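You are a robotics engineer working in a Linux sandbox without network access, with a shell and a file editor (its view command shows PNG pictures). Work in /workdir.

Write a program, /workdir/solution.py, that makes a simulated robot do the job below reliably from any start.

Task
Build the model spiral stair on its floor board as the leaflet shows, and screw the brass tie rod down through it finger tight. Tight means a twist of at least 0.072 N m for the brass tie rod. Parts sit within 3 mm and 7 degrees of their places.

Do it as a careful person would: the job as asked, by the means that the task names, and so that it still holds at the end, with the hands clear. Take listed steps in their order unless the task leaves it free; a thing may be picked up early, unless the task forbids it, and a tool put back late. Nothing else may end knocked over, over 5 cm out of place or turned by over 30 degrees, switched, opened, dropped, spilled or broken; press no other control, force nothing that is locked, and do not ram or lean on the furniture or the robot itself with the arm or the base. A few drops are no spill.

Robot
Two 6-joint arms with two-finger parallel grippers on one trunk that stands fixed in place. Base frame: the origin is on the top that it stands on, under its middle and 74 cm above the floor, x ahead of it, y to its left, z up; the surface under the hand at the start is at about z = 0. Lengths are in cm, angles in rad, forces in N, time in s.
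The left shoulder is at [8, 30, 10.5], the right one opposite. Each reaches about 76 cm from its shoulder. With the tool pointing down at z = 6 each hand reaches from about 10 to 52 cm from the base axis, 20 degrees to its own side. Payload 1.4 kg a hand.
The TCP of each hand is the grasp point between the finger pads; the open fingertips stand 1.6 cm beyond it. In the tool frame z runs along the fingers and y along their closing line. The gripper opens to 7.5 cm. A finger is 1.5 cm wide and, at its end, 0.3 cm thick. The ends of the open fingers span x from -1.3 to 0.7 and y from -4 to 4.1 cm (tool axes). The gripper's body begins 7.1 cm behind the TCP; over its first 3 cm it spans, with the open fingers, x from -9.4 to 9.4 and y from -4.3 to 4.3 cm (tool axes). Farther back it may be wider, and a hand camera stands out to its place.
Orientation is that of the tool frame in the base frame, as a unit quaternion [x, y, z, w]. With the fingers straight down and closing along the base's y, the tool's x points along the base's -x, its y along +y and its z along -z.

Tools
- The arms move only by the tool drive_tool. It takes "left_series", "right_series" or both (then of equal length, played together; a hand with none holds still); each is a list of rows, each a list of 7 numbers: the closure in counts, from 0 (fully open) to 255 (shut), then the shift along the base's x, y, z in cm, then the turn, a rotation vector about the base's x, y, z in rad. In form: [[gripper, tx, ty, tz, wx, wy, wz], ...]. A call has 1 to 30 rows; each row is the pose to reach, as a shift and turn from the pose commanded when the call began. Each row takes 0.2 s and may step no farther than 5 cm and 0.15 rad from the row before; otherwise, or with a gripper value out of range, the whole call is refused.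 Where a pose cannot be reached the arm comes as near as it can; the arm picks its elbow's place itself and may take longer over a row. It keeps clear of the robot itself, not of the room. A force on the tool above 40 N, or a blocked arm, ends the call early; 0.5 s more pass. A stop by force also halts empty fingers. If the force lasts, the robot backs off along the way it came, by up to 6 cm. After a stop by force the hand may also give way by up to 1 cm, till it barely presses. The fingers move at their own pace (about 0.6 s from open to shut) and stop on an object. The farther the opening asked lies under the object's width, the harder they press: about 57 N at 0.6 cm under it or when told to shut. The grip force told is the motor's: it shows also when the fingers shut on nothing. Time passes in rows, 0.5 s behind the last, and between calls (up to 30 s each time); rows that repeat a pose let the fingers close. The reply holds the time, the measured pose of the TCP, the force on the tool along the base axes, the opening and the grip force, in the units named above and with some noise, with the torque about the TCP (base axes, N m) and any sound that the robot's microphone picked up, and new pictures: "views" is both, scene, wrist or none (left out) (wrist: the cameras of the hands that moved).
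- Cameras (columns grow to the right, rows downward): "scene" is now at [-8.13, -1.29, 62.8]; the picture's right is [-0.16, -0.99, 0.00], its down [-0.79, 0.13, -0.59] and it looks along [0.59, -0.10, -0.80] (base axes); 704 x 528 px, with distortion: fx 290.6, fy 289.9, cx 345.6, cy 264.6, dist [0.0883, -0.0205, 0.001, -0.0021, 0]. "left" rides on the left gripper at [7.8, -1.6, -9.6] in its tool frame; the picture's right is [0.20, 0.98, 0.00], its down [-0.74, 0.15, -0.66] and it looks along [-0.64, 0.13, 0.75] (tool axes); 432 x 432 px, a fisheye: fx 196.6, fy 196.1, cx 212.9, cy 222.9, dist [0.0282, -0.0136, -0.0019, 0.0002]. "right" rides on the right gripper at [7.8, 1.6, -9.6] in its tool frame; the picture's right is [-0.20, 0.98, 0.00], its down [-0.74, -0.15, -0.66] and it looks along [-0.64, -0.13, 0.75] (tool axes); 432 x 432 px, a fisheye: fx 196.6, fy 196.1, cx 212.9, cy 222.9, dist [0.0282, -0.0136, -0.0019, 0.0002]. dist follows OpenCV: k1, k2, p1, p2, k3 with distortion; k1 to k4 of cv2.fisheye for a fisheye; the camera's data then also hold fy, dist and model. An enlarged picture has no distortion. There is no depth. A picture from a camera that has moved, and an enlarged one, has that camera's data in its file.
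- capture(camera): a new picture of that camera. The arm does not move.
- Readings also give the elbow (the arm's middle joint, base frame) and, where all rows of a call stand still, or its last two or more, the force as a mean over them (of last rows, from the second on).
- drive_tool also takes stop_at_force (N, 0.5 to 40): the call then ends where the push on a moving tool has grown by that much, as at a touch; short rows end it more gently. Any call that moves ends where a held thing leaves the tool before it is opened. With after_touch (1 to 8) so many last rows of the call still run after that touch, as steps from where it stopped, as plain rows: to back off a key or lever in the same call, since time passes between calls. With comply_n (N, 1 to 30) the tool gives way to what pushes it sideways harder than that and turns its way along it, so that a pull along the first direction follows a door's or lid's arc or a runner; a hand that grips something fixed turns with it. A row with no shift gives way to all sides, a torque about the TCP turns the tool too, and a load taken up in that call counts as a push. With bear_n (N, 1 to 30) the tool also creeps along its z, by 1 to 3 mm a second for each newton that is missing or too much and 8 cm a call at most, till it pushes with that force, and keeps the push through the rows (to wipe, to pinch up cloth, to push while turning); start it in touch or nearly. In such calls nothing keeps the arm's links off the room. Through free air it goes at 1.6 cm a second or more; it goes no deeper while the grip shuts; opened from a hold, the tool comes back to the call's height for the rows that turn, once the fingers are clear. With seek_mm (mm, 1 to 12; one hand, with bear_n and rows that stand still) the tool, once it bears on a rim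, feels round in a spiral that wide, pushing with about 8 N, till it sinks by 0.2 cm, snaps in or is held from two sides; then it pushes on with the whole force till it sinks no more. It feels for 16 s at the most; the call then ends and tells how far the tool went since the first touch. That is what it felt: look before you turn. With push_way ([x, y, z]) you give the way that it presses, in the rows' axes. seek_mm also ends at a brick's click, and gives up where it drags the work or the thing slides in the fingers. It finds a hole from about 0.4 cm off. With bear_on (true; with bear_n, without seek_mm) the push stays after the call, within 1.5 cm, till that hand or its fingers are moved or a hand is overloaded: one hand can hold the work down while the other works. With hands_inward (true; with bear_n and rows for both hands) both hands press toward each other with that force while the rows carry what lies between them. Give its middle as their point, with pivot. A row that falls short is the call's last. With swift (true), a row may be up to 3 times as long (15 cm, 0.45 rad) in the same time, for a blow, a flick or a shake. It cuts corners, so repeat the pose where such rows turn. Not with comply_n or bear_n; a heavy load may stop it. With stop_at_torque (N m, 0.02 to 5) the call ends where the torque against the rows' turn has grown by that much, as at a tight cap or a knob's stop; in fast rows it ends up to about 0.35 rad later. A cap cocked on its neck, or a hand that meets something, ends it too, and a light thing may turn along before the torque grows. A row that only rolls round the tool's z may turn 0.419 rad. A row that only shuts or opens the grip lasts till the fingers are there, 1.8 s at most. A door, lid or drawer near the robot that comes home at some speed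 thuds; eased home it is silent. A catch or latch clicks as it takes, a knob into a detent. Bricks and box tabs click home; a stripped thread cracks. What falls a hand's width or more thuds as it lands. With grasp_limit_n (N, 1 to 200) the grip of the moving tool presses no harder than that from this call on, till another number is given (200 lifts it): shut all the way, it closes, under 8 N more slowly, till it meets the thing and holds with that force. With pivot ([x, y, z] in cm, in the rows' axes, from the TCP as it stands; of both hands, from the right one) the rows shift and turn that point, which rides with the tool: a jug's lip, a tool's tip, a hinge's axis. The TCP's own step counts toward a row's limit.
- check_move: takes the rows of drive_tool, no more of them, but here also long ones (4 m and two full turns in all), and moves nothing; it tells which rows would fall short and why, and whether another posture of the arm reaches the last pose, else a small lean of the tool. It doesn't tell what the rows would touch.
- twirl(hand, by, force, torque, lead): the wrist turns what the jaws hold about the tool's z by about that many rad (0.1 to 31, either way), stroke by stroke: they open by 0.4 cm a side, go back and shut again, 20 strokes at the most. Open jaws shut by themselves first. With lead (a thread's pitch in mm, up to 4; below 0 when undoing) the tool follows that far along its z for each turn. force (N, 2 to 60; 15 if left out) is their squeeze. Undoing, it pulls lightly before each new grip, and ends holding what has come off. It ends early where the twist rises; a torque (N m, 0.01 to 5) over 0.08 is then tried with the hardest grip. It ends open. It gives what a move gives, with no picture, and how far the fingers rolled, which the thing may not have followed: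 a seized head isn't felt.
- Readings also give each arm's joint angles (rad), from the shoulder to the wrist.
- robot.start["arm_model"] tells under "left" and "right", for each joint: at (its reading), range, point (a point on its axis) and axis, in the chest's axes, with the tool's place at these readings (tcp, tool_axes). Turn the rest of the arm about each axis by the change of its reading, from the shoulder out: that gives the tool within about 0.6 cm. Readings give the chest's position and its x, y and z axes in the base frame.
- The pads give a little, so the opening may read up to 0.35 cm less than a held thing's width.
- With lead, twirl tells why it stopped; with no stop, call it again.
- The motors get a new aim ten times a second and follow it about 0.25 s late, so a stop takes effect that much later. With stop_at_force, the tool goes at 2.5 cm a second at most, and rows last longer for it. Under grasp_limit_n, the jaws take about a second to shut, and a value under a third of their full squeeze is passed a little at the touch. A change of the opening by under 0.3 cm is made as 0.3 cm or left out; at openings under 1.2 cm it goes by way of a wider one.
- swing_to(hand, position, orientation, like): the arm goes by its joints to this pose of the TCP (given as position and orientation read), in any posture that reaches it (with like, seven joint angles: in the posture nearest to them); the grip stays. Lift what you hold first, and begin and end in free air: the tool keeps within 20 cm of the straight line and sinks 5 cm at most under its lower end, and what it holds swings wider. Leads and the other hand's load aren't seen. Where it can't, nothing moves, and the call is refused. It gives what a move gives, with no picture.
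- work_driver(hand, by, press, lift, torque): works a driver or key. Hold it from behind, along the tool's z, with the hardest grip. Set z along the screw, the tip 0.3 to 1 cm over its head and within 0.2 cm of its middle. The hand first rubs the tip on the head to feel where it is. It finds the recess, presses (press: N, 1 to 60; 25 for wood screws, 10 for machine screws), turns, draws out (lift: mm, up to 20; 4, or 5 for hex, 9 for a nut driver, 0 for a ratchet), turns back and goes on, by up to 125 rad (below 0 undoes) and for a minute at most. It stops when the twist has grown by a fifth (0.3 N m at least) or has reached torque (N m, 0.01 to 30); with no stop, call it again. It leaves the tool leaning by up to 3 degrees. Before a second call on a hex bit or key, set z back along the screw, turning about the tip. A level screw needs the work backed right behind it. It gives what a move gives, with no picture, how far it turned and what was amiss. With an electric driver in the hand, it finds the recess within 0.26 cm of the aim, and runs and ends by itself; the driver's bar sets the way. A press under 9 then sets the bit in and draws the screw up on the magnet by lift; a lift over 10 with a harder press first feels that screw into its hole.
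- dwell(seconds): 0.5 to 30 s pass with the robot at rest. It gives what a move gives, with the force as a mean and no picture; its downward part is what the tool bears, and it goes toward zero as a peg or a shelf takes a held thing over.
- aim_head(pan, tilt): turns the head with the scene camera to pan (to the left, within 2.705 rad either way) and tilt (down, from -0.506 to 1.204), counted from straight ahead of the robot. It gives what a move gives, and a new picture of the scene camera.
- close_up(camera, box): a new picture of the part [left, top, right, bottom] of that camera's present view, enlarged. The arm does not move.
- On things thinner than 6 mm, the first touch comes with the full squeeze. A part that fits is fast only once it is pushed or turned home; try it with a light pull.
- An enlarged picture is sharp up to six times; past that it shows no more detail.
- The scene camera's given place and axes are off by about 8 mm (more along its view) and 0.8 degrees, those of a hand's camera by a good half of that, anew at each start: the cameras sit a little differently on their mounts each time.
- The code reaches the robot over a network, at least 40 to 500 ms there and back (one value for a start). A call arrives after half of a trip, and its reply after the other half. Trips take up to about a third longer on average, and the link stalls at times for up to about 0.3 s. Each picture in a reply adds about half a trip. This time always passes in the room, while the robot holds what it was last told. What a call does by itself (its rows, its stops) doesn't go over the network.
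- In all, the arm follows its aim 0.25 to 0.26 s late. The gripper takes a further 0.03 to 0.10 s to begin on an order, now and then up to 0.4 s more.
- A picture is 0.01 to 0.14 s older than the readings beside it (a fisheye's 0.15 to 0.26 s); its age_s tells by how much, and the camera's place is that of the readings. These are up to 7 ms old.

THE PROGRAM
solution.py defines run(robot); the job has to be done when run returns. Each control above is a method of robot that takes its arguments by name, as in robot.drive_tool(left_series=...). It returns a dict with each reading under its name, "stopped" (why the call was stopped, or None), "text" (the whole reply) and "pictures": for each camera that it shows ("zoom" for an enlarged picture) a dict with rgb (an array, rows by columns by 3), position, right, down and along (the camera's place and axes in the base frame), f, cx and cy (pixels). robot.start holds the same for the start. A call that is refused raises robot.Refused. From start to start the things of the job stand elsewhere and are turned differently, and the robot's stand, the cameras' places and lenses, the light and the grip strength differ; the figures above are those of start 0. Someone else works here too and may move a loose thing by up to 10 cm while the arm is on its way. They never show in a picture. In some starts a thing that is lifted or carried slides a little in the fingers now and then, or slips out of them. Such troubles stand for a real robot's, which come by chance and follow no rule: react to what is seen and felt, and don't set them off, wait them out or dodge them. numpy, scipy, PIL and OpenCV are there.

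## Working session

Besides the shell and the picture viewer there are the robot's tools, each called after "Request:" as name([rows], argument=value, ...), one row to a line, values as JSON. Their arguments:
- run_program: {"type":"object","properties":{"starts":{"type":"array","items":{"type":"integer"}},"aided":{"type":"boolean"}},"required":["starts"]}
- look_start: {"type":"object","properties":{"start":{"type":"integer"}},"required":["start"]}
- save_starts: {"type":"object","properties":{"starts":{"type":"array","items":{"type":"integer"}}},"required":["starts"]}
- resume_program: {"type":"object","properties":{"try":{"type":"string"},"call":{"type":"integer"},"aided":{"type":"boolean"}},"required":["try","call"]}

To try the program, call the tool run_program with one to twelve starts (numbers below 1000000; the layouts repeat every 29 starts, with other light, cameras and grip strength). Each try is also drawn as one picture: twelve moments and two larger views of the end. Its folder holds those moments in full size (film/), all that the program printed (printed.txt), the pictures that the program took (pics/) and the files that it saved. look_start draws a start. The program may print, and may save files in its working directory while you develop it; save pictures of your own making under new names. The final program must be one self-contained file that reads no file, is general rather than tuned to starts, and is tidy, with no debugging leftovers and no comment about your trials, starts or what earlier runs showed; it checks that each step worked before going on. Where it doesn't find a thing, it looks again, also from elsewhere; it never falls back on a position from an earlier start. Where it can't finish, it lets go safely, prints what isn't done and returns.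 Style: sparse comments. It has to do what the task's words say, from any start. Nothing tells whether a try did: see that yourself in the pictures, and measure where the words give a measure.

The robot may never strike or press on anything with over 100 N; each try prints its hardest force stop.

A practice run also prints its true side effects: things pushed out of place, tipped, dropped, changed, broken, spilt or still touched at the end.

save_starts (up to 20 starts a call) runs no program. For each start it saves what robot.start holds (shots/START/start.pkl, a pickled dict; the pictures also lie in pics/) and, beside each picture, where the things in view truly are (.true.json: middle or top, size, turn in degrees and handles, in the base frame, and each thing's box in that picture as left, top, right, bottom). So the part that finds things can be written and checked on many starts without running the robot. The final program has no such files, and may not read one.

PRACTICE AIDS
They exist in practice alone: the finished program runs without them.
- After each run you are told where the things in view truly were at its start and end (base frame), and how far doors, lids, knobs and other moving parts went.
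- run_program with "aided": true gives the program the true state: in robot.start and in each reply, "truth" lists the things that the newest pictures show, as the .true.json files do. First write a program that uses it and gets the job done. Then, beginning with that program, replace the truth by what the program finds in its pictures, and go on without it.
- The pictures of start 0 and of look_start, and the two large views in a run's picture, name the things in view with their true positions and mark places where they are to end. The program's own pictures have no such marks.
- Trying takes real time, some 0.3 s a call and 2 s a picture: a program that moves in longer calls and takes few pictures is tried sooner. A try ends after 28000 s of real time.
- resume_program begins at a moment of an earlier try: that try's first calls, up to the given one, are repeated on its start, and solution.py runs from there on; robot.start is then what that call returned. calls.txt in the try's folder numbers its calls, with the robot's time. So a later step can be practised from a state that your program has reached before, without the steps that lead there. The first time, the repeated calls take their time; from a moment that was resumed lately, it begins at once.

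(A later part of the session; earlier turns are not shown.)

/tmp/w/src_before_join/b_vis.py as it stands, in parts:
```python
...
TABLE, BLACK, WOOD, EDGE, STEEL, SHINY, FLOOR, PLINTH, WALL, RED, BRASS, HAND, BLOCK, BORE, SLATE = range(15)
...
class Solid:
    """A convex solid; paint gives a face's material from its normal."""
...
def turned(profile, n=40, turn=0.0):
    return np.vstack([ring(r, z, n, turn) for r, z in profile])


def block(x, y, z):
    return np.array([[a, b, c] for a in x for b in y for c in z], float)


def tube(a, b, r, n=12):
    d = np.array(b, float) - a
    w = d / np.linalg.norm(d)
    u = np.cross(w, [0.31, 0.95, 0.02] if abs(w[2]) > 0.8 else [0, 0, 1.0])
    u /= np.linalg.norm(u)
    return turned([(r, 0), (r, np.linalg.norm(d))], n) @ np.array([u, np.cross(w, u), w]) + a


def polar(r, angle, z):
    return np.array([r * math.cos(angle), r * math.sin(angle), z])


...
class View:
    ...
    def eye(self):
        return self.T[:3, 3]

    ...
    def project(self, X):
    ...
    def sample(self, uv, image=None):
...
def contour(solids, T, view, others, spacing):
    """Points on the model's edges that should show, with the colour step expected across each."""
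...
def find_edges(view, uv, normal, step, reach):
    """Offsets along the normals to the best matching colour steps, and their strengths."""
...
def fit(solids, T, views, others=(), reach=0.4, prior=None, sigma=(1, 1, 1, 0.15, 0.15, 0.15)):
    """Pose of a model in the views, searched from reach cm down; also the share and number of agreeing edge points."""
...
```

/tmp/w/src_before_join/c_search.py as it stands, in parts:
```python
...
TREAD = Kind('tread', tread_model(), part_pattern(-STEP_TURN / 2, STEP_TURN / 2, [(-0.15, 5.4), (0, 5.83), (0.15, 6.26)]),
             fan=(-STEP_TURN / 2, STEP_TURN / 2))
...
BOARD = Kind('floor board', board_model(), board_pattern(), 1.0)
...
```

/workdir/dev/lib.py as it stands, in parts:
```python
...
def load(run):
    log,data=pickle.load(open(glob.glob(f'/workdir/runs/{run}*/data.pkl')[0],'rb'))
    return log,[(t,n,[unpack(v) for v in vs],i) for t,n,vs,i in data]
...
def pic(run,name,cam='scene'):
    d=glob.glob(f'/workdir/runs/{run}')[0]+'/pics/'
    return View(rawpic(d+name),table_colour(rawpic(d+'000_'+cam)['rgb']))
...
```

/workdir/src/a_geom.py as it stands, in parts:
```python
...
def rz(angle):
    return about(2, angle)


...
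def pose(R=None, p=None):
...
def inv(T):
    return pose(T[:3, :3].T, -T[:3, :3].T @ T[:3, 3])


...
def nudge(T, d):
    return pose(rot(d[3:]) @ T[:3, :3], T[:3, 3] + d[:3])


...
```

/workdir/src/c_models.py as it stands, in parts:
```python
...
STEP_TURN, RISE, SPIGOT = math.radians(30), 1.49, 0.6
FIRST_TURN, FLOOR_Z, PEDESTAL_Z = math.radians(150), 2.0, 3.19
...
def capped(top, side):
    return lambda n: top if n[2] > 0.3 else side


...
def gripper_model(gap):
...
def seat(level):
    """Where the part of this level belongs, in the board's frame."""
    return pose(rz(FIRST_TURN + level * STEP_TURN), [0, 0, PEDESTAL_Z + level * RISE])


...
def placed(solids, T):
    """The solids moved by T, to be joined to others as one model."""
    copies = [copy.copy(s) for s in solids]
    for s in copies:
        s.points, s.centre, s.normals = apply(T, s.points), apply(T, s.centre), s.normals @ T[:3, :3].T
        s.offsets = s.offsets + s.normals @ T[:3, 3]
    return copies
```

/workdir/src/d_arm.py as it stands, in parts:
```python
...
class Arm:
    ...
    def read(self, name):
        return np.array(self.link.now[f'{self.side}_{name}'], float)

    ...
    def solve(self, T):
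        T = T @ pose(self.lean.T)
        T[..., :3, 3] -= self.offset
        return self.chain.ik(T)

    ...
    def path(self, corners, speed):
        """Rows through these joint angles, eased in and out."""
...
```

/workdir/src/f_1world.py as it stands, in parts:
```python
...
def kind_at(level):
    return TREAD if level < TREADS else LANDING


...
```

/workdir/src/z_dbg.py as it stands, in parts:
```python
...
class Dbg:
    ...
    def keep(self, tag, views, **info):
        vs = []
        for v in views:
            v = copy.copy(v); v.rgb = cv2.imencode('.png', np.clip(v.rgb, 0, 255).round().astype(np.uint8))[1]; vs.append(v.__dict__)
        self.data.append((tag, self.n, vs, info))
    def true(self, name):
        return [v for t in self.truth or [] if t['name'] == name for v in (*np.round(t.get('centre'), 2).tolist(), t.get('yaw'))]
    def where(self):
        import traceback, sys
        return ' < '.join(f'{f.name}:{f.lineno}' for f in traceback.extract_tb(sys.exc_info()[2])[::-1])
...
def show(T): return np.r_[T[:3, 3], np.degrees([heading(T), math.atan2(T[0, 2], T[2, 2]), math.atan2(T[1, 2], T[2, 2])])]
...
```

View /tmp/w/m.jpg

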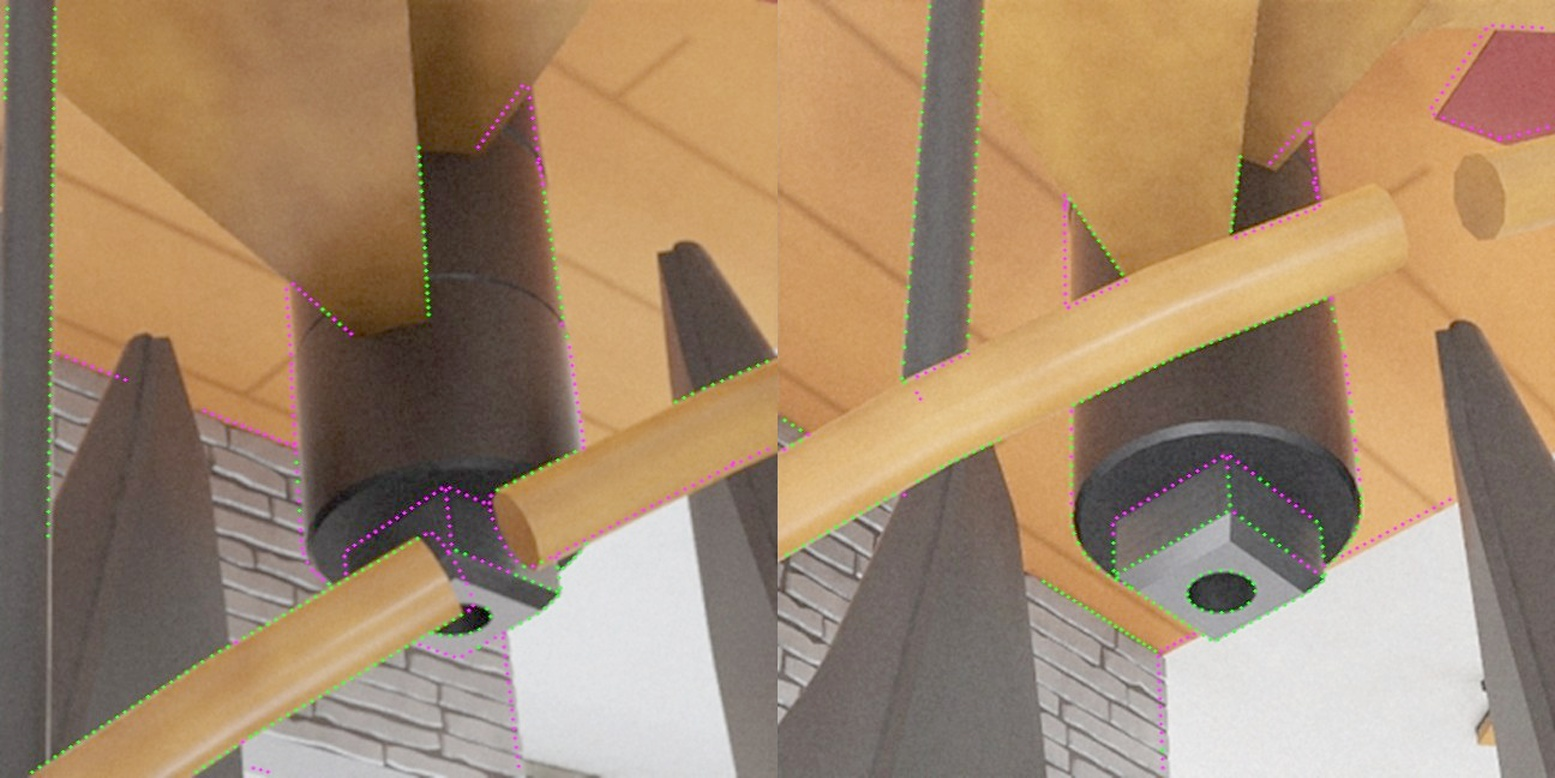

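```bash
cd /workdir; ls -la dev /tmp/w/*.py; for f in dev/*.py; do case $f in *bund*|*calib*|*refin*) echo $f; cat $f;; esac; done
```

```text
-rw-r--r-- 1 agent agent 1356 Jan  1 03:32 /tmp/w/r1.py
-rw-r--r-- 1 agent agent  668 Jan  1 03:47 /tmp/w/r2.py
-rw-r--r-- 1 agent agent 1389 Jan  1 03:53 /tmp/w/r3.py
-rw-r--r-- 1 agent agent  783 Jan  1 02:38 /tmp/w/t1.py
-rw-r--r-- 1 agent agent 1806 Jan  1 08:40 /tmp/w/t10.py
-rw-r--r-- 1 agent agent 1655 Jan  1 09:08 /tmp/w/t11.py
-rw-r--r-- 1 agent agent  935 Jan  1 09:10 /tmp/w/t12.py
-rw-r--r-- 1 agent agent 1313 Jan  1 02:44 /tmp/w/t2.py
-rw-r--r-- 1 agent agent  990 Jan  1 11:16 /tmp/w/t3.py
-rw-r--r-- 1 agent agent  875 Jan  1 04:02 /tmp/w/t4.py
-rw-r--r-- 1 agent agent  206 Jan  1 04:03 /tmp/w/t5.py
-rw-r--r-- 1 agent agent  869 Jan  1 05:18 /tmp/w/t7.py
-rw-r--r-- 1 agent agent 1213 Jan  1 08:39 /tmp/w/t8.py
-rw-r--r-- 1 agent agent  692 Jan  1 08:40 /tmp/w/t9.py

dev:
total 140
drwxr-xr-x 2 agent agent  4096 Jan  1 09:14 .
drwxr-xr-x 9 agent agent  4096 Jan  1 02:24 ..
-rw-r--r-- 1 agent agent  4534 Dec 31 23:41 F1.pkl
-rw-r--r-- 1 agent agent  1711 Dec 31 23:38 P1.pkl
-rw-r--r-- 1 agent agent  2325 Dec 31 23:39 P2.pkl
-rw-r--r-- 1 agent agent   770 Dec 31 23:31 an1.py
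-rw-r--r-- 1 agent agent   915 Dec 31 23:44 an10.py
-rw-r--r-- 1 agent agent   562 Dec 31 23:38 an2.py
-rw-r--r-- 1 agent agent  1159 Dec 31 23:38 an3.py
-rw-r--r-- 1 agent agent  1553 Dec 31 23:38 an4.py
-rw-r--r-- 1 agent agent   512 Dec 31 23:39 an5.py
-rw-r--r-- 1 agent agent  1658 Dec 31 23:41 an6.py
-rw-r--r-- 1 agent agent   460 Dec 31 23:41 an7.py
-rw-r--r-- 1 agent agent  1375 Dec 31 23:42 an8.py
-rw-r--r-- 1 agent agent  2603 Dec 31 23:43 an9.py
-rw-r--r-- 1 agent agent  2769 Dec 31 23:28 base0.py
-rw-r--r-- 1 agent agent  1625 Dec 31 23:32 base1.py
-rw-r--r-- 1 agent agent  1865 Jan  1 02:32 cal2.py
-rw-r--r-- 1 agent agent  2985 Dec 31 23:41 calib.py
-rw-r--r-- 1 agent agent  1043 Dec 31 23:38 dbg.py
-rw-r--r-- 1 agent agent  1825 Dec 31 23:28 exp1.py
-rw-r--r-- 1 agent agent  2597 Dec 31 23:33 exp2.py
-rw-r--r-- 1 agent agent  1897 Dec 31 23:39 exp3.py
-rw-r--r-- 1 agent agent    37 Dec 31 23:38 head.py
-rw-r--r-- 1 agent agent  1987 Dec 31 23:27 kin.py
-rw-r--r-- 1 agent agent  1245 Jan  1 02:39 lib.py
-rw-r--r-- 1 agent agent  2262 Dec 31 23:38 mod0.py
-rw-r--r-- 1 agent agent  2571 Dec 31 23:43 mod1.py
-rw-r--r-- 1 agent agent   631 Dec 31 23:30 mont.py
-rw-r--r-- 1 agent agent   187 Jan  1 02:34 t.py
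-rw-r--r-- 1 agent agent  2015 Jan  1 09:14 undef.py
-rw-r--r-- 1 agent agent 12061 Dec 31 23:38 vis.py
dev/calib.py
def calibrate(make, P, names, groups, reaches, psig=0.3, verbose=True, spacing=3.0):
    """groups: list of [T, views, others]"""
    P = dict(P); P00 = dict(P)
    for reach in reaches:
        cache = {}
        def models(view):
            key = getattr(view, 'gap', None)
            if key not in cache:
                mk = (lambda Q: make(Q)) if key is None else (lambda Q: make(Q, key))
                S = mk(P); D = []
                for nme in names:
                    Q = dict(P); Q[nme] += 1e-4
                    D.append([(b.points - a.points) / 1e-4 for a, b in zip(S, mk(Q))])
                cache[key] = S, D
            return cache[key]
        obs = []
        for gi, g in enumerate(groups):
            T, views = g[:2]; others = g[2] if len(g) > 2 else []
            for view in views:
                S, D = models(view)
                c = contour(S, T, view, others, spacing)
                if not c: continue
                arm = c['local'] @ T[:3, :3].T
                uv = view.project(arm + T[:3, 3])
                off, st = find_edges(view, uv, c['normal'], c['step'], reach)
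                G = np.stack([((view.project(arm + T[:3, 3] + d) - uv) * c['normal']).sum(1) for d in np.eye(3) * 1e-3], 1) * 1e3
                J = np.zeros((len(uv), len(names) + 6 * len(groups)))
                J[:, len(names) + 6 * gi:len(names) + 6 * gi + 6] = np.c_[G, np.cross(arm, G)]
                GL = G @ T[:3, :3]
                for k, d in enumerate(D):
                    dX = np.array([d[s][e[0]] * (1 - u[0]) + d[s][e[1]] * u[0] for s, e, u in zip(c['solid'], c['ends'], c['share'])])
                    J[:, k] = (GL * dX).sum(1)
                obs.append((J, off, np.clip((st - 5) / 20, 0, 1)))
        J, r, w0 = (np.concatenate(x) for x in zip(*obs))
        x = np.zeros(J.shape[1])
        pr = np.r_[np.full(len(names), 1 / psig ** 2), np.tile([1, 1, 1, 30, 30, 30], len(groups))]
        x0 = np.r_[[P00[n] - P[n] for n in names], np.zeros(6 * len(groups))]
        for scale in np.geomspace(reach * 0.7, max(0.6, reach * 0.2), 6):
            w = w0 / (1 + ((r - J @ x) / scale) ** 2) ** 2 / (4 * scale ** 2)
            H = (J.T * w) @ J + np.diag(pr)
            x = np.linalg.solve(H, J.T @ (w * r) + pr * x0)
        for k, n in enumerate(names): P[n] += x[k]
        for gi, g in enumerate(groups): g[0] = nudge(g[0], x[len(names) + 6 * gi:][:6])
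        res = r - J @ x
        if verbose: print('reach', reach, 'inl', np.mean((np.abs(res) < 1.3) & (w0 > .1)).round(3), 'mad', np.median(np.abs(res[w0 > .3])).round(3))
    sd = np.sqrt(np.diag(np.linalg.inv(H)))
    print(', '.join(f'{n}={P[n]:.3f}(±{s:.3f})' for n, s in zip(names, sd)))
    return P
def aim(T, view, X, uv):
    """turn pose T about the eye so that local point X lands on pixel uv"""
    a = unit(T[:3, :3] @ X + T[:3, 3] - view.eye); b = view.rays([uv])[0]
    R = rot(np.cross(a, b))
    return pose(R @ T[:3, :3], R @ (T[:3, 3] - view.eye) + view.eye)
```

```bash
cd /workdir; cat > dev/ba.py <<'EOF'
exec(open('/workdir/dev/lib.py').read())
import scipy.sparse as sp
P0=dict(hr=1.0,hh=1.49,ch=0.055,cw=0.055,sw=0.505,sh=0.6,sc=0.125,st=0.405,sa=STEP_TURN,br=0.228,
        a0=-STEP_TURN/2,a1=STEP_TURN/2,i0=-STEP_TURN/2,i1=STEP_TURN/2,po=5.6,pz=0.345,pm=0.12,
        qr=6.0,qa=0.0,qt=0.092,rr=6.0,rz=5.83,rs=RISE/STEP_TURN,rt=0.133,r0=-0.236,r1=0.236)
def mk(P):
    p=type('o',(),P)
    S=[Solid(turned([(p.hr,0),(p.hr,p.hh-p.ch),(p.hr-p.cw,p.hh)]),BLACK)]
    S+=[Solid(turned([(p.sw,p.hh),(p.sw,p.hh+p.sh-p.sc),(p.st,p.hh+p.sh)],4,p.sa+np.pi/4),capped(STEEL,SHINY)),
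        Solid(turned([(p.br,p.hh+p.sh-0.01),(p.br,p.hh+p.sh+0.003)],20),BORE)]
    arc=np.linspace(p.a0,p.a1,7)
    S+=[Solid([polar(r,a,z) for z in hs for r,an in ((p.po,arc),(0.62,(p.i0,p.i1))) for a in an],paint) for hs,paint in (((p.pm,p.pz),capped(WOOD,EDGE)),((0,p.pm),BLACK))]
    line=[polar(p.rr,a,p.rz+p.rs*a) for a in np.linspace(p.r0,p.r1,5)]
    S+=[Solid(tube(a,b,p.rt,24),WOOD) for a,b in zip(line,line[1:])]
    S+=[Solid(tube(polar(p.qr,p.qa,0.3),polar(p.qr,p.qa,p.rz),p.qt,24),BLACK),Solid(block([5.5,6.12],[-0.13,0.13],[0,0.3]),BLACK,outline=False)]
    return S
def ba(mk,P,names,groups,reaches,psig=0.1):
    P=dict(P); bias=np.zeros(2)
    for reach in reaches:
        S=mk(P); D=[]
        for n in names:
            Q=dict(P); Q[n]+=1e-4; D.append([(b.points-a.points)/1e-4 for a,b in zip(S,mk(Q))])
        obs=[]
        for g in groups:
            T,views,others=g; rows=[]
            for view in views:
                c=contour(S,T,view,others,4.0)
                if not c: continue
                arm=c['local']@T[:3,:3].T; uv=view.project(arm+T[:3,3])
                off,st=find_edges(view,uv,c['normal'],c['step'],reach if not view.fisheye else 2.5)
                G=np.stack([((view.project(arm+T[:3,3]+d)-uv)*c['normal']).sum(1) for d in np.eye(3)*1e-3],1)*1e3
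                GL=G@T[:3,:3]; Jp=np.zeros((len(uv),len(names)+2))
                for s in np.unique(c['solid']):
                    m=c['solid']==s; e=c['ends'][m]; u=c['share'][m]
                    for k,d in enumerate(D): Jp[m,k]=(GL[m]*(d[s][e[:,0]]*(1-u)+d[s][e[:,1]]*u)).sum(1)
                Jp[:,-1 if view.fisheye else -2]=np.nan_to_num(np.sign(c['step'].sum(1)))
                w=np.clip((st-5)/20,0,1)*np.where(np.isnan(c['step'][:,0]),0.5,1)
                rows.append((Jp,np.c_[G,np.cross(arm,G)],off,w,np.linalg.norm(G,axis=1),c['solid']))
            obs.append([np.concatenate(x) for x in zip(*rows)])
        x=np.r_[np.zeros(len(names)),bias]; ys=np.zeros((len(groups),6))
        for scale in np.geomspace(reach*0.7,max(0.7,reach*0.2),6):
            H=np.diag(np.r_[np.full(len(names),1/psig**2),1,1]); b=H@np.r_[[P0[n]-P[n] for n in names],0,0]; keep=[]; res=[]
            for (Jp,Jg,r,w0,gain,sol),y in zip(obs,ys):
                e=r-Jp@x-Jg@y; sc=np.hypot(scale*np.where(gain<40,0.5,1),0.002*gain); w=w0/(1+(e/sc)**2)**2/(4*sc**2); res.append((e,w0,gain,sol))
                A=np.linalg.inv((Jg.T*w)@Jg+np.diag([1,1,1,30,30,30])); Bm=(Jp.T*w)@Jg; gy=Jg.T@(w*r)
                H=H+(Jp.T*w)@Jp-Bm@A@Bm.T; b=b+Jp.T@(w*r)-Bm@A@gy; keep.append((A,Bm,gy))
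            x=np.linalg.solve(H,b); ys=np.array([A@(gy-Bm.T@x) for A,Bm,gy in keep])
        for k,n in enumerate(names): P[n]+=x[k]
        bias=x[-2:]
        for g,y in zip(groups,ys): g[0]=nudge(g[0],y)
        e,w0,gain,sol=(np.concatenate(v) for v in zip(*res)); z=(gain>40)&(w0>0.3)
        print('reach',reach,'mad zoom',np.median(np.abs(e[z])).round(3),'wide',np.median(np.abs(e[(gain<40)&(w0>0.3)])).round(3),'bias',bias,'by solid',[float(np.median(np.abs(e[z&(sol==s)])).round(2)) for s in np.unique(sol[z])])
    sd=np.sqrt(np.diag(np.linalg.inv(H)))
    print(', '.join(f'{n}={P[n]:.4f}(±{s:.4f})' for n,s in zip(names,sd)))
    return P
def records(runs,every=3):
    groups=[]
    for run in runs:
        log,data=load(run); k=0
        for tag,n,views,i in data:
            if tag not in('sight','held'): continue
            if run=='019_start1' and n>385: break
            grip=(gripper_model(round(i['gap'],1)),np.eye(4))
            if tag=='sight':
                lv=len(i['stack']); k+=1
                if lv>8 or (k%every and i['gap']<3): continue
                stair=BOARD.solids+[s for T in i['stack'] for s in placed(TREAD.solids,T)]
                groups.append([i['L'],views,[grip,(stair,i['B'])]])
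            elif lv<8 if groups else True:
                groups.append([i['L'],views,[grip]])
        del log,data
    return groups
if __name__=='__main__':
    G=records(['019_start1','019_start3']); print(len(G))
    P=ba(mk,P0,[n for n in P0 if n not in('qr','qa')],G,[6,4,3,3])
    pickle.dump(P,open('/tmp/w/Pba.pkl','wb'))
EOF
time python3 dev/ba.py
```

```text
65
reach 6 mad zoom 0.192 wide 0.508 bias [-0.23 -0.03] by solid [0.28, 0.19, 0.15, 0.14, 0.2, 0.28, 0.31, 0.37, 0.45, 0.18]
reach 4 mad zoom 0.156 wide 0.517 bias [-0.22  0.01] by solid [0.21, 0.14, 0.12, 0.12, 0.16, 0.24, 0.25, 0.34, 0.18, 0.16]
reach 3 mad zoom 0.144 wide 0.524 bias [-0.22  0.03] by solid [0.19, 0.13, 0.13, 0.11, 0.13, 0.21, 0.21, 0.31, 0.16, 0.15]
reach 3 mad zoom 0.143 wide 0.532 bias [-0.21  0.04] by solid [0.19, 0.13, 0.13, 0.11, 0.13, 0.22, 0.24, 0.33, 0.19, 0.15]
hr=0.9965(±0.0012), hh=1.5138(±0.0021), ch=0.0545(±0.0042), cw=0.0453(±0.0026), sw=0.5035(±0.0008), sh=0.6031(±0.0016), sc=0.1257(±0.0015), st=0.3976(±0.0016), sa=0.5244(±0.0018), br=0.2258(±0.0012), a0=-0.2609(±0.0005), a1=0.2622(±0.0005), i0=-0.2612(±0.0034), i1=0.2568(±0.0031), po=5.6113(±0.0050), pz=0.3465(±0.0028), pm=0.1291(±0.0014), qt=0.0953(±0.0004), rr=5.9905(±0.0052), rz=5.7867(±0.0064), rs=2.8331(±0.0071), rt=0.1387(±0.0005), r0=-0.2369(±0.0005), r1=0.2372(±0.0009)
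real	0m10.690s
user	0m11.256s
sys	0m0.686s
```

```bash
cd /workdir; cat > /tmp/w/t3.py <<'EOF'
__name__='x'
exec(open('/workdir/dev/ba.py').read())
P=pickle.load(open('/tmp/w/Pba.pkl','rb'))
def evaluate(S_,label,rise=RISE,sig=0.1,show_=True):
    global RISE
    old=RISE; RISE=rise; out=[]
    for run,recs in R.items():
      for n,views,i in recs:
        L,B,stack=i['L'],i['B'],i['stack']; lv=len(stack)
        if lv>8: continue
        stack=[pose(T[:3,:3],seat(k)[:3,3]) for k,T in enumerate(stack)]
        grip=(gripper_model(round(i['gap'],1)),np.eye(4))
        stair=BOARD.solids+[s for k,T in enumerate(stack) for s in placed(S_,T)]
        L,sl,_=fit(S_,L,views,[grip,(stair,B)],0.2)
        oth=[grip,(S_,L)]
        B,sb,_=fit(stair,B,views,oth,0.25); S=B@seat(lv); r0=show(inv(S)@L)
        if lv:
            rest=[BOARD.solids]+[S_]*(lv-1)
            top,own,_=fit(S_,B@stack[-1],views,oth+list(zip(rest,[B]+[B@T for T in stack])),0.15,sigma=(sig,sig,sig,0.003,0.003,0.05))
            S=B@pose(None,(inv(B)@top)[:3,3]-seat(lv-1)[:3,3])@seat(lv)
        r=show(inv(S)@L); out.append(np.r_[r[:3]*10,r[4:],r0[:3]*10])
        if show_: print(run[-1],n,lv,out[-1],round(sl,2),round(sb,2))
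    RISE=old; out=np.array(out); print(label,'mean',out.mean(0),'rms',np.sqrt((out**2).mean(0)))
R={}
for run in ('019_start1','019_start3'):
    log,data=load(run); R[run]=[(n,v,i) for t,n,v,i in data if t=='sight' and i['gap']>3]; del data
evaluate(TREAD.solids,'old',show_=False)
evaluate(mk(P),'new')
evaluate(mk(P),'new 1.5',1.5,show_=False)
EOF
python3 /tmp/w/t3.py
```

```text
old mean [ 0.35  0.12  0.4   0.33 -0.    0.53  0.17  0.29] rms [0.68 0.28 0.75 0.4  0.45 0.83 0.55 0.66]
1 84 0 [-0.14  0.05 -0.21 -0.63  0.04 -0.14  0.05 -0.21] 0.89 0.91
1 118 1 [ 0.22 -0.09  0.04 -0.26  0.2   0.14 -0.1   0.09] 0.93 0.88
1 151 2 [ 0.16 -0.    0.15 -0.19  0.04 -0.81 -0.53 -0.22] 0.93 0.79
1 185 3 [ 0.7  -0.27  0.79  0.33  0.34  0.16 -0.22  0.41] 0.86 0.81
1 234 4 [ 0.34  0.53 -0.45  0.19 -0.23  0.61  1.02 -0.75] 0.77 0.83
1 295 5 [-0.04  0.32  0.19  0.13 -0.8   0.61  0.19 -0.15] 0.84 0.82
1 333 6 [ 0.04  0.49 -0.11  0.3  -0.27  0.83  1.38  0.01] 0.81 0.8
3 55 0 [ 0.29  0.11  0.07 -0.52 -0.04  0.29  0.11  0.07] 0.92 0.91
3 201 1 [-0.03 -0.06  0.22 -0.17 -0.23 -0.   -0.24  0.06] 0.87 0.9
3 235 2 [ 0.42  0.21  0.3   0.01  0.32  0.02  0.15 -0.07] 0.96 0.91
3 267 3 [ 0.22 -0.01  0.8   0.25  0.51  0.03 -0.29  0.52] 0.95 0.77
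3 297 4 [ 0.56 -0.28  0.13  0.12  0.23  0.46 -0.24  0.27] 0.94 0.9
3 341 5 [ 0.85  0.33 -0.42  0.16 -0.22  1.58  0.55 -0.89] 0.92 0.77
3 374 6 [ 0.3   0.78 -0.33 -0.14 -0.46  0.74  1.21 -0.77] 0.84 0.84
3 414 7 [ 0.98 -0.03 -0.59  0.18 -0.32  1.25  0.19 -0.81] 0.89 0.83
3 448 8 [-0.38 -0.33  0.28 -0.02 -0.5   0.85 -0.03  0.57] 0.95 0.8
new mean [ 0.28  0.11  0.05 -0.02 -0.09  0.41  0.2  -0.12] rms [0.45 0.32 0.39 0.27 0.35 0.7  0.58 0.47]
new 1.5 mean [ 0.35  0.14 -0.11 -0.01 -0.07  0.44  0.21 -0.41] rms [0.49 0.32 0.37 0.29 0.36 0.74 0.6  0.62]
```

```bash
cd /workdir; sed -i 's/np.full(len(names),1\/psig\*\*2),1,1\]/np.full(len(names),1\/psig**2),1e9,1e9]/' dev/ba.py; python3 dev/ba.py | tail -2; cat > /tmp/w/t4.py <<'EOF'
__name__='x'
exec(open('/workdir/dev/ba.py').read())
PT=pickle.load(open('/tmp/w/Pba.pkl','rb')); TS=mk(PT)
P0=dict(x0=-9,x1=9,y0=-9,y1=9,fz=2.0,z0=0,w1=8,w1o=9,w1a=-9,w1b=9,wz=6.3,w2=-8,w2o=-9,w2a=-2.05,fr=1.3,fh=0.22,fr2=0.95,fh2=0.25,hh=3.19,hr=1.0,m0=3.41,m1=6.82,mw0=-1.1,mw1=1.1,ma=math.radians(115),mz=0.02,sw=0.505,sh=0.6,sa=FIRST_TURN)
def mkb(P):
    p=type('o',(),P)
    mat=block([p.m0,p.m1],[p.mw0,p.mw1],[p.fz,p.fz+p.mz])@rz(p.ma).T
    return [Solid(block([p.x0,p.x1],[p.y0,p.y1],[p.z0,p.fz]),capped(FLOOR,PLINTH)),Solid(block([p.w1,p.w1o],[p.w1a,p.w1b],[p.fz,p.wz]),WALL),
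      Solid(block([p.w2a,p.w1],[p.w2o,p.w2],[p.fz,p.wz]),WALL),Solid(turned([(p.fr,p.fz),(p.fr,p.fz+p.fh),(p.fr2,p.fz+p.fh2)]),BLACK),
      Solid(turned([(p.hr,p.fz),(p.hr,p.hh-0.055),(p.hr-0.05,p.hh)]),BLACK),Solid(mat,RED),
      Solid(turned([(p.sw,p.hh),(p.sw,p.hh+p.sh-0.125),(p.sw-0.105,p.hh+p.sh)],4,p.sa+np.pi/4),capped(STEEL,SHINY)),Solid(turned([(0.226,p.hh+p.sh-0.01),(0.226,p.hh+p.sh+0.003)],20),BORE)]
G=[];GL=[]
for run in ('019_start1','019_start3','009_start0'):
    log,data=load(run); k=0
    for tag,n,views,i in data:
        if tag!='sight' or run=='019_start1' and n>385: continue
        lv=len(i['stack']); k+=1; grip=(gripper_model(round(i['gap'],1)),np.eye(4))
        oth=[(TS,i['B']@T) for T in i['stack']]
        if lv==9: GL.append([i['L'],views,[grip,(BOARD.solids,i['B'])]+oth])
        if lv==0 or k%4==0: G.append([i['B'],views,[grip,(kind_at(lv).solids,i['L'])]+oth])
    del log,data
print(len(G),len(GL))
P=ba(mkb,P0,[n for n in P0 if n not in('x0','x1','y0','fz','sa')],G,[8,5,3,3],0.3)
P0=dict(hr=0.9965,hh=1.5,a0=-STEP_TURN/2,a1=2*STEP_TURN,po=5.61,pz=0.3465,pm=0.129,qt=0.095,q1=0.436,q2=0.873,rz=5.787,rtop=6.59,rr=5.99,r0=-0.237,r1=1.021,rk=0.264,br=0.226)
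def mkl(P):
    p=type('o',(),P)
    S=[Solid(turned([(p.hr,0),(p.hr,p.hh-0.055),(p.hr-0.045,p.hh)]),capped(SLATE,BLACK)),Solid(turned([(p.br,p.hh-0.01),(p.br,p.hh+0.003)],20),BORE)]
    arc=np.linspace(p.a0,p.a1,15)
    S+=[Solid([polar(r,a,z) for z in hs for r,an in ((p.po,arc),(0.62,(p.a0,p.a1))) for a in an],paint) for hs,paint in (((p.pm,p.pz),capped(WOOD,EDGE)),((0,p.pm),BLACK))]
    line=[polar(p.rr,a,p.rz+2.833*a) for a in np.linspace(p.r0,p.rk,5)]+[polar(p.rr,a,p.rtop) for a in np.linspace(0.39,p.r1,6)]
    S+=[Solid(tube(a,b,0.138,24),WOOD) for a,b in zip(line,line[1:])]
    for a,z in ((0,p.rz),(p.q1,p.rtop),(p.q2,p.rtop)): S+=[Solid(tube(polar(6,a,0.3),polar(6,a,z),p.qt,24),BLACK),Solid(block([5.5,6.12],[-0.13,0.13],[0,0.3])@rz(a).T,BLACK,outline=False)]
    return S
P=ba(mkl,P0,list(P0),GL,[8,5,3,3],0.1)
EOF
python3 /tmp/w/t4.py
```

```text
reach 3 mad zoom 0.141 wide 0.544 bias [-0.  0.] by solid [0.19, 0.12, 0.15, 0.11, 0.13, 0.24, 0.22, 0.49, 0.07, 0.15]
hr=0.9934(±0.0011), hh=1.5083(±0.0020), ch=0.0561(±0.0040), cw=0.0470(±0.0026), sw=0.5030(±0.0008), sh=0.6033(±0.0016), sc=0.1266(±0.0015), st=0.3952(±0.0016), sa=0.5242(±0.0019), br=0.2203(±0.0011), a0=-0.2605(±0.0005), a1=0.2618(±0.0005), i0=-0.2658(±0.0034), i1=0.2589(±0.0031), po=5.6159(±0.0052), pz=0.3401(±0.0027), pm=0.1212(±0.0011), qt=0.0935(±0.0003), rr=5.9932(±0.0052), rz=5.7825(±0.0063), rs=2.8343(±0.0072), rt=0.1388(±0.0005), r0=-0.2366(±0.0005), r1=0.2364(±0.0009)
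59 10
reach 8 mad zoom 0.321 wide 0.225 bias [ 0. -0.] by solid [0.29, 0.27, 0.45, 0.39, 0.29, 0.32, 0.41]
reach 5 mad zoom 0.238 wide 0.189 bias [ 0. -0.] by solid [0.18, 0.13, 0.54, 0.33, 0.29, 0.27, 0.19]
reach 3 mad zoom 0.212 wide 0.177 bias [ 0. -0.] by solid [0.14, 0.13, 0.42, 0.3, 0.26, 0.21, 0.13]
reach 3 mad zoom 0.209 wide 0.174 bias [ 0. -0.] by solid [0.14, 0.13, 0.49, 0.3, 0.25, 0.21, 0.12]
y1=8.9175(±0.0045), z0=0.1735(±0.0082), w1=7.9843(±0.0062), w1o=9.0245(±0.0071), w1a=-9.0108(±0.0114), w1b=8.9663(±0.0055), wz=6.2717(±0.0038), w2=-7.9544(±0.0052), w2o=-9.0219(±0.0034), w2a=-2.0173(±0.0044), fr=1.2818(±0.0017), fh=0.2348(±0.0053), fr2=0.9500(±0.3000), fh2=0.2500(±0.3000), hh=3.2304(±0.0068), hr=0.9899(±0.0019), m0=3.4028(±0.0036), m1=6.7656(±0.0048), mw0=-1.0655(±0.0142), mw1=1.1085(±0.0151), ma=2.0098(±0.0025), mz=0.0700(±0.0056), sw=0.5013(±0.0065), sh=0.5430(±0.0106)
reach 8 mad zoom 0.157 wide 0.194 bias [-0.  0.] by solid [0.18, 0.35, 0.1, 0.2, 0.12]
reach 5 mad zoom 0.117 wide 0.184 bias [-0.  0.] by solid [0.16, 0.23, 0.09, 0.13, 0.09]
reach 3 mad zoom 0.105 wide 0.178 bias [-0.  0.] by solid [0.17, 0.19, 0.09, 0.1, 0.06]
reach 3 mad zoom 0.105 wide 0.182 bias [-0.  0.] by solid [0.16, 0.18, 0.09, 0.09, 0.06]
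hr=0.9927(±0.0070), hh=1.5187(±0.0105), a0=-0.2601(±0.0043), a1=1.0406(±0.0044), po=5.5890(±0.0395), pz=0.3635(±0.0142), pm=0.1210(±0.0019), qt=0.0936(±0.0013), q1=0.4333(±0.0035), q2=0.8744(±0.0114), rz=5.7919(±0.0957), rtop=6.5527(±0.0480), rr=6.0473(±0.0576), r0=-0.2370(±0.1000), r1=0.9890(±0.0254), rk=0.2793(±0.0445), br=0.2233(±0.0031)
```

```bash
cd /workdir; sed -i "s/if n not in('x0','x1','y0','fz','sa')\]/if n not in('w1o','w2o','w1a','hh','sa','sh','sw','fr2','fh2')]/; s/hh=3.19,hr=1.0/hh=3.205,hr=0.993/; /^P=ba(mkl/d" /tmp/w/t4.py; python3 /tmp/w/t4.py | tail -2; python3 -c "
import json
for t in json.load(open('shots/0/pics/000_scene.true.json'))['things'][:3]: print(t)"
```

```text
reach 3 mad zoom 0.185 wide 0.173 bias [ 0. -0.] by solid [0.1, 0.13, 0.47, 0.21, 0.27, 0.18, 1.65]
x0=-8.9992(±0.0048), x1=8.9993(±0.1075), y0=-8.9689(±0.0036), y1=8.9125(±0.0060), fz=1.9839(±0.0068), z0=0.1561(±0.0106), w1=7.9675(±0.0045), w1b=8.9627(±0.0064), wz=6.2530(±0.0078), w2=-7.9385(±0.0050), w2a=-2.0271(±0.0051), fr=1.2848(±0.0019), fh=0.2222(±0.0052), hr=0.9899(±0.0020), m0=3.4022(±0.0044), m1=6.7649(±0.0060), mw0=-1.0660(±0.0145), mw1=1.1035(±0.0154), ma=2.0114(±0.0026), mz=0.0622(±0.0058)
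{'name': 'stair floor board', 'centre': [32.5, -8.0, 3.2], 'size': [18.0, 18.0, 6.3], 'yaw': -90.0, 'tilt': 0, 'foot_top_z': [0.0, 6.3], 'box': [301, 235, 387, 317]}
{'name': 'stair tread', 'centre': [44.3, 15.2, 3.3], 'size': [7.2, 3.2, 6.7], 'yaw': -130.0, 'tilt': 0, 'foot_top_z': [0.0, 6.7], 'box': [236, 241, 262, 263]}
{'name': 'stair tread', 'centre': [15.7, -24.9, 3.3], 'size': [7.2, 3.2, 6.7], 'yaw': -155.0, 'tilt': 0, 'foot_top_z': [0.0, 6.7], 'box': [415, 318, 454, 347]}
```

```bash
cd /workdir; ls runs/019_start1/pics | head -30 | tr '\n' ' '; cat > /tmp/w/t5.py <<'EOF'
exec(open('/workdir/dev/lib.py').read())
import glob
fs=sorted(glob.glob('/workdir/runs/019_start1/pics/*_scene.png')); print(fs[:4])
v=pic('019_start1',os.path.basename(fs[2])[:-4])
xs=np.arange(-12,30,0.05); ys=np.arange(48,-48,-0.1)
X,Y=np.meshgrid(np.arange(30,-12,-0.07),np.arange(48,-48,-0.07),indexing='ij')
im=v.sample(v.project(np.stack([X,Y,np.full(X.shape,0.5-1.13)],-1)))
im=np.clip(im[:,:,::-1]*1.2,0,255).astype(np.uint8).copy()
for x in range(-10,31,5): cv2.line(im,(0,int((30-x)/0.07)),(im.shape[1],int((30-x)/0.07)),(0,255,0),1); cv2.putText(im,str(x),(2,int((30-x)/0.07)),0,0.4,(0,0,255))
for y in range(-45,46,5): cv2.line(im,(int((48-y)/0.07),0),(int((48-y)/0.07),im.shape[0]),(0,255,0),1); cv2.putText(im,str(y),(int((48-y)/0.07),12),0,0.4,(0,0,255))
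cv2.imwrite('/tmp/w/m.jpg',im)
EOF
python3 /tmp/w/t5.py
```

```text
000_left.json 000_left.png 000_right.json 000_right.png 000_scene.json 000_scene.png 001_left.json 001_left.png 004_left.json 004_left.png 005_zoom.json 005_zoom.png 008_right.json 008_right.png 011_right.json 011_right.png 012_zoom.json 012_zoom.png 015_scene.json 015_scene.png 016_scene.json 016_scene.png 017_zoom.json 017_zoom.png 018_zoom.json 018_zoom.png 019_zoom.json 019_zoom.png 020_zoom.json 020_zoom.png ['/workdir/runs/019_start1/pics/000_scene.png', '/workdir/runs/019_start1/pics/015_scene.png', '/workdir/runs/019_start1/pics/016_scene.png', '/workdir/runs/019_start1/pics/216_scene.png']
```

View /tmp/w/m.jpg

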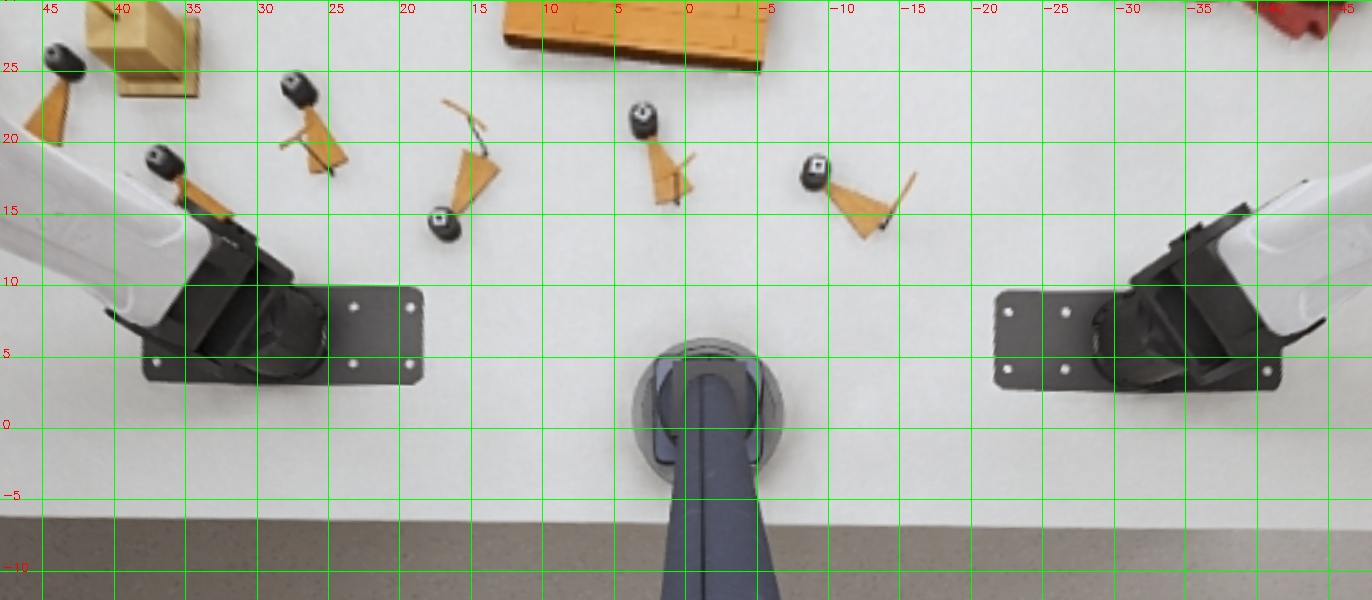

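```bash
cd /workdir; grep -l check_move runs/*/calls.txt; awk -F'[][ ]' '$2==28' runs/019_start3/log.txt | cut -c1-160; grep -E "detect tread" runs/019_start3/log.txt | grep -E "\[ *3[567]\.[0-9]+ +-3[567]" | cut -c1-140; grep -h -E "detect" runs/019_start*/log.txt | awk '{print $(NF-1)}' | python3 -c "
import sys,numpy as np; x=np.array([float(l) for l in sys.stdin]); print(np.histogram(x,np.arange(0,1.01,0.05))[0])"
```

```text
[28 43s]    detect tread 0.882 [ 12.04 -17.13  -0.13 160.48   0.18  -1.69] 0.798 174
[28 43s]    detect tread 0.812 [ 27.82 -25.37  -0.33 -87.08   0.47  -0.81] 0.795 97
[28 43s]    detect tread 0.798 [ 6.46 -7.4   0.25 89.6   0.29 -0.73] 0.918 78
[28 43s]    detect landing 0.653 [ 12.07 -17.15  -0.16 125.52   0.4    0.19] 0.254 78
[28 43s]    detect landing 0.583 [ 6.46 -7.39  0.26 89.42  0.45 -1.  ] 0.736 53
[28 43s]    detect landing 0.487 [ 27.41 -25.22  -0.08 -85.86   0.16  -0.69] 0.396 78
[28 43s] glance innovation [12.13 -3.37  1.25 -1.69 -0.19  0.47] 3 2
[28 43s] part moved [ 31.14 -26.36   0.   -91.32   0.     0.  ] [ 29.26 -25.62   0.   -86.62   0.     0.  ]
[20 19s]    detect tread 1.0 [ 36.2  -36.65   0.06 -97.38   0.04   0.23] 0.969 221
[152 197s]    detect tread 0.998 [ 36.19 -36.65   0.05 -97.37   0.03   0.23] 0.969 222
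[270 360s]    detect tread 0.469 [ 36.84 -37.57   0.26 -40.76  -0.07   0.45] 0.829 58
[417 581s]    detect tread 0.971 [ 36.67 -37.77  -0.21 -98.11   0.31   0.18] 0.914 181
[419 586s]    detect tread 0.966 [ 36.53 -36.7   -0.48 -97.23  -0.56  -1.71] 0.825 141
[ 0  4  7 22 20 43 29 20 16 10  7  1  2  1 10  6 12  7 21 63]
```

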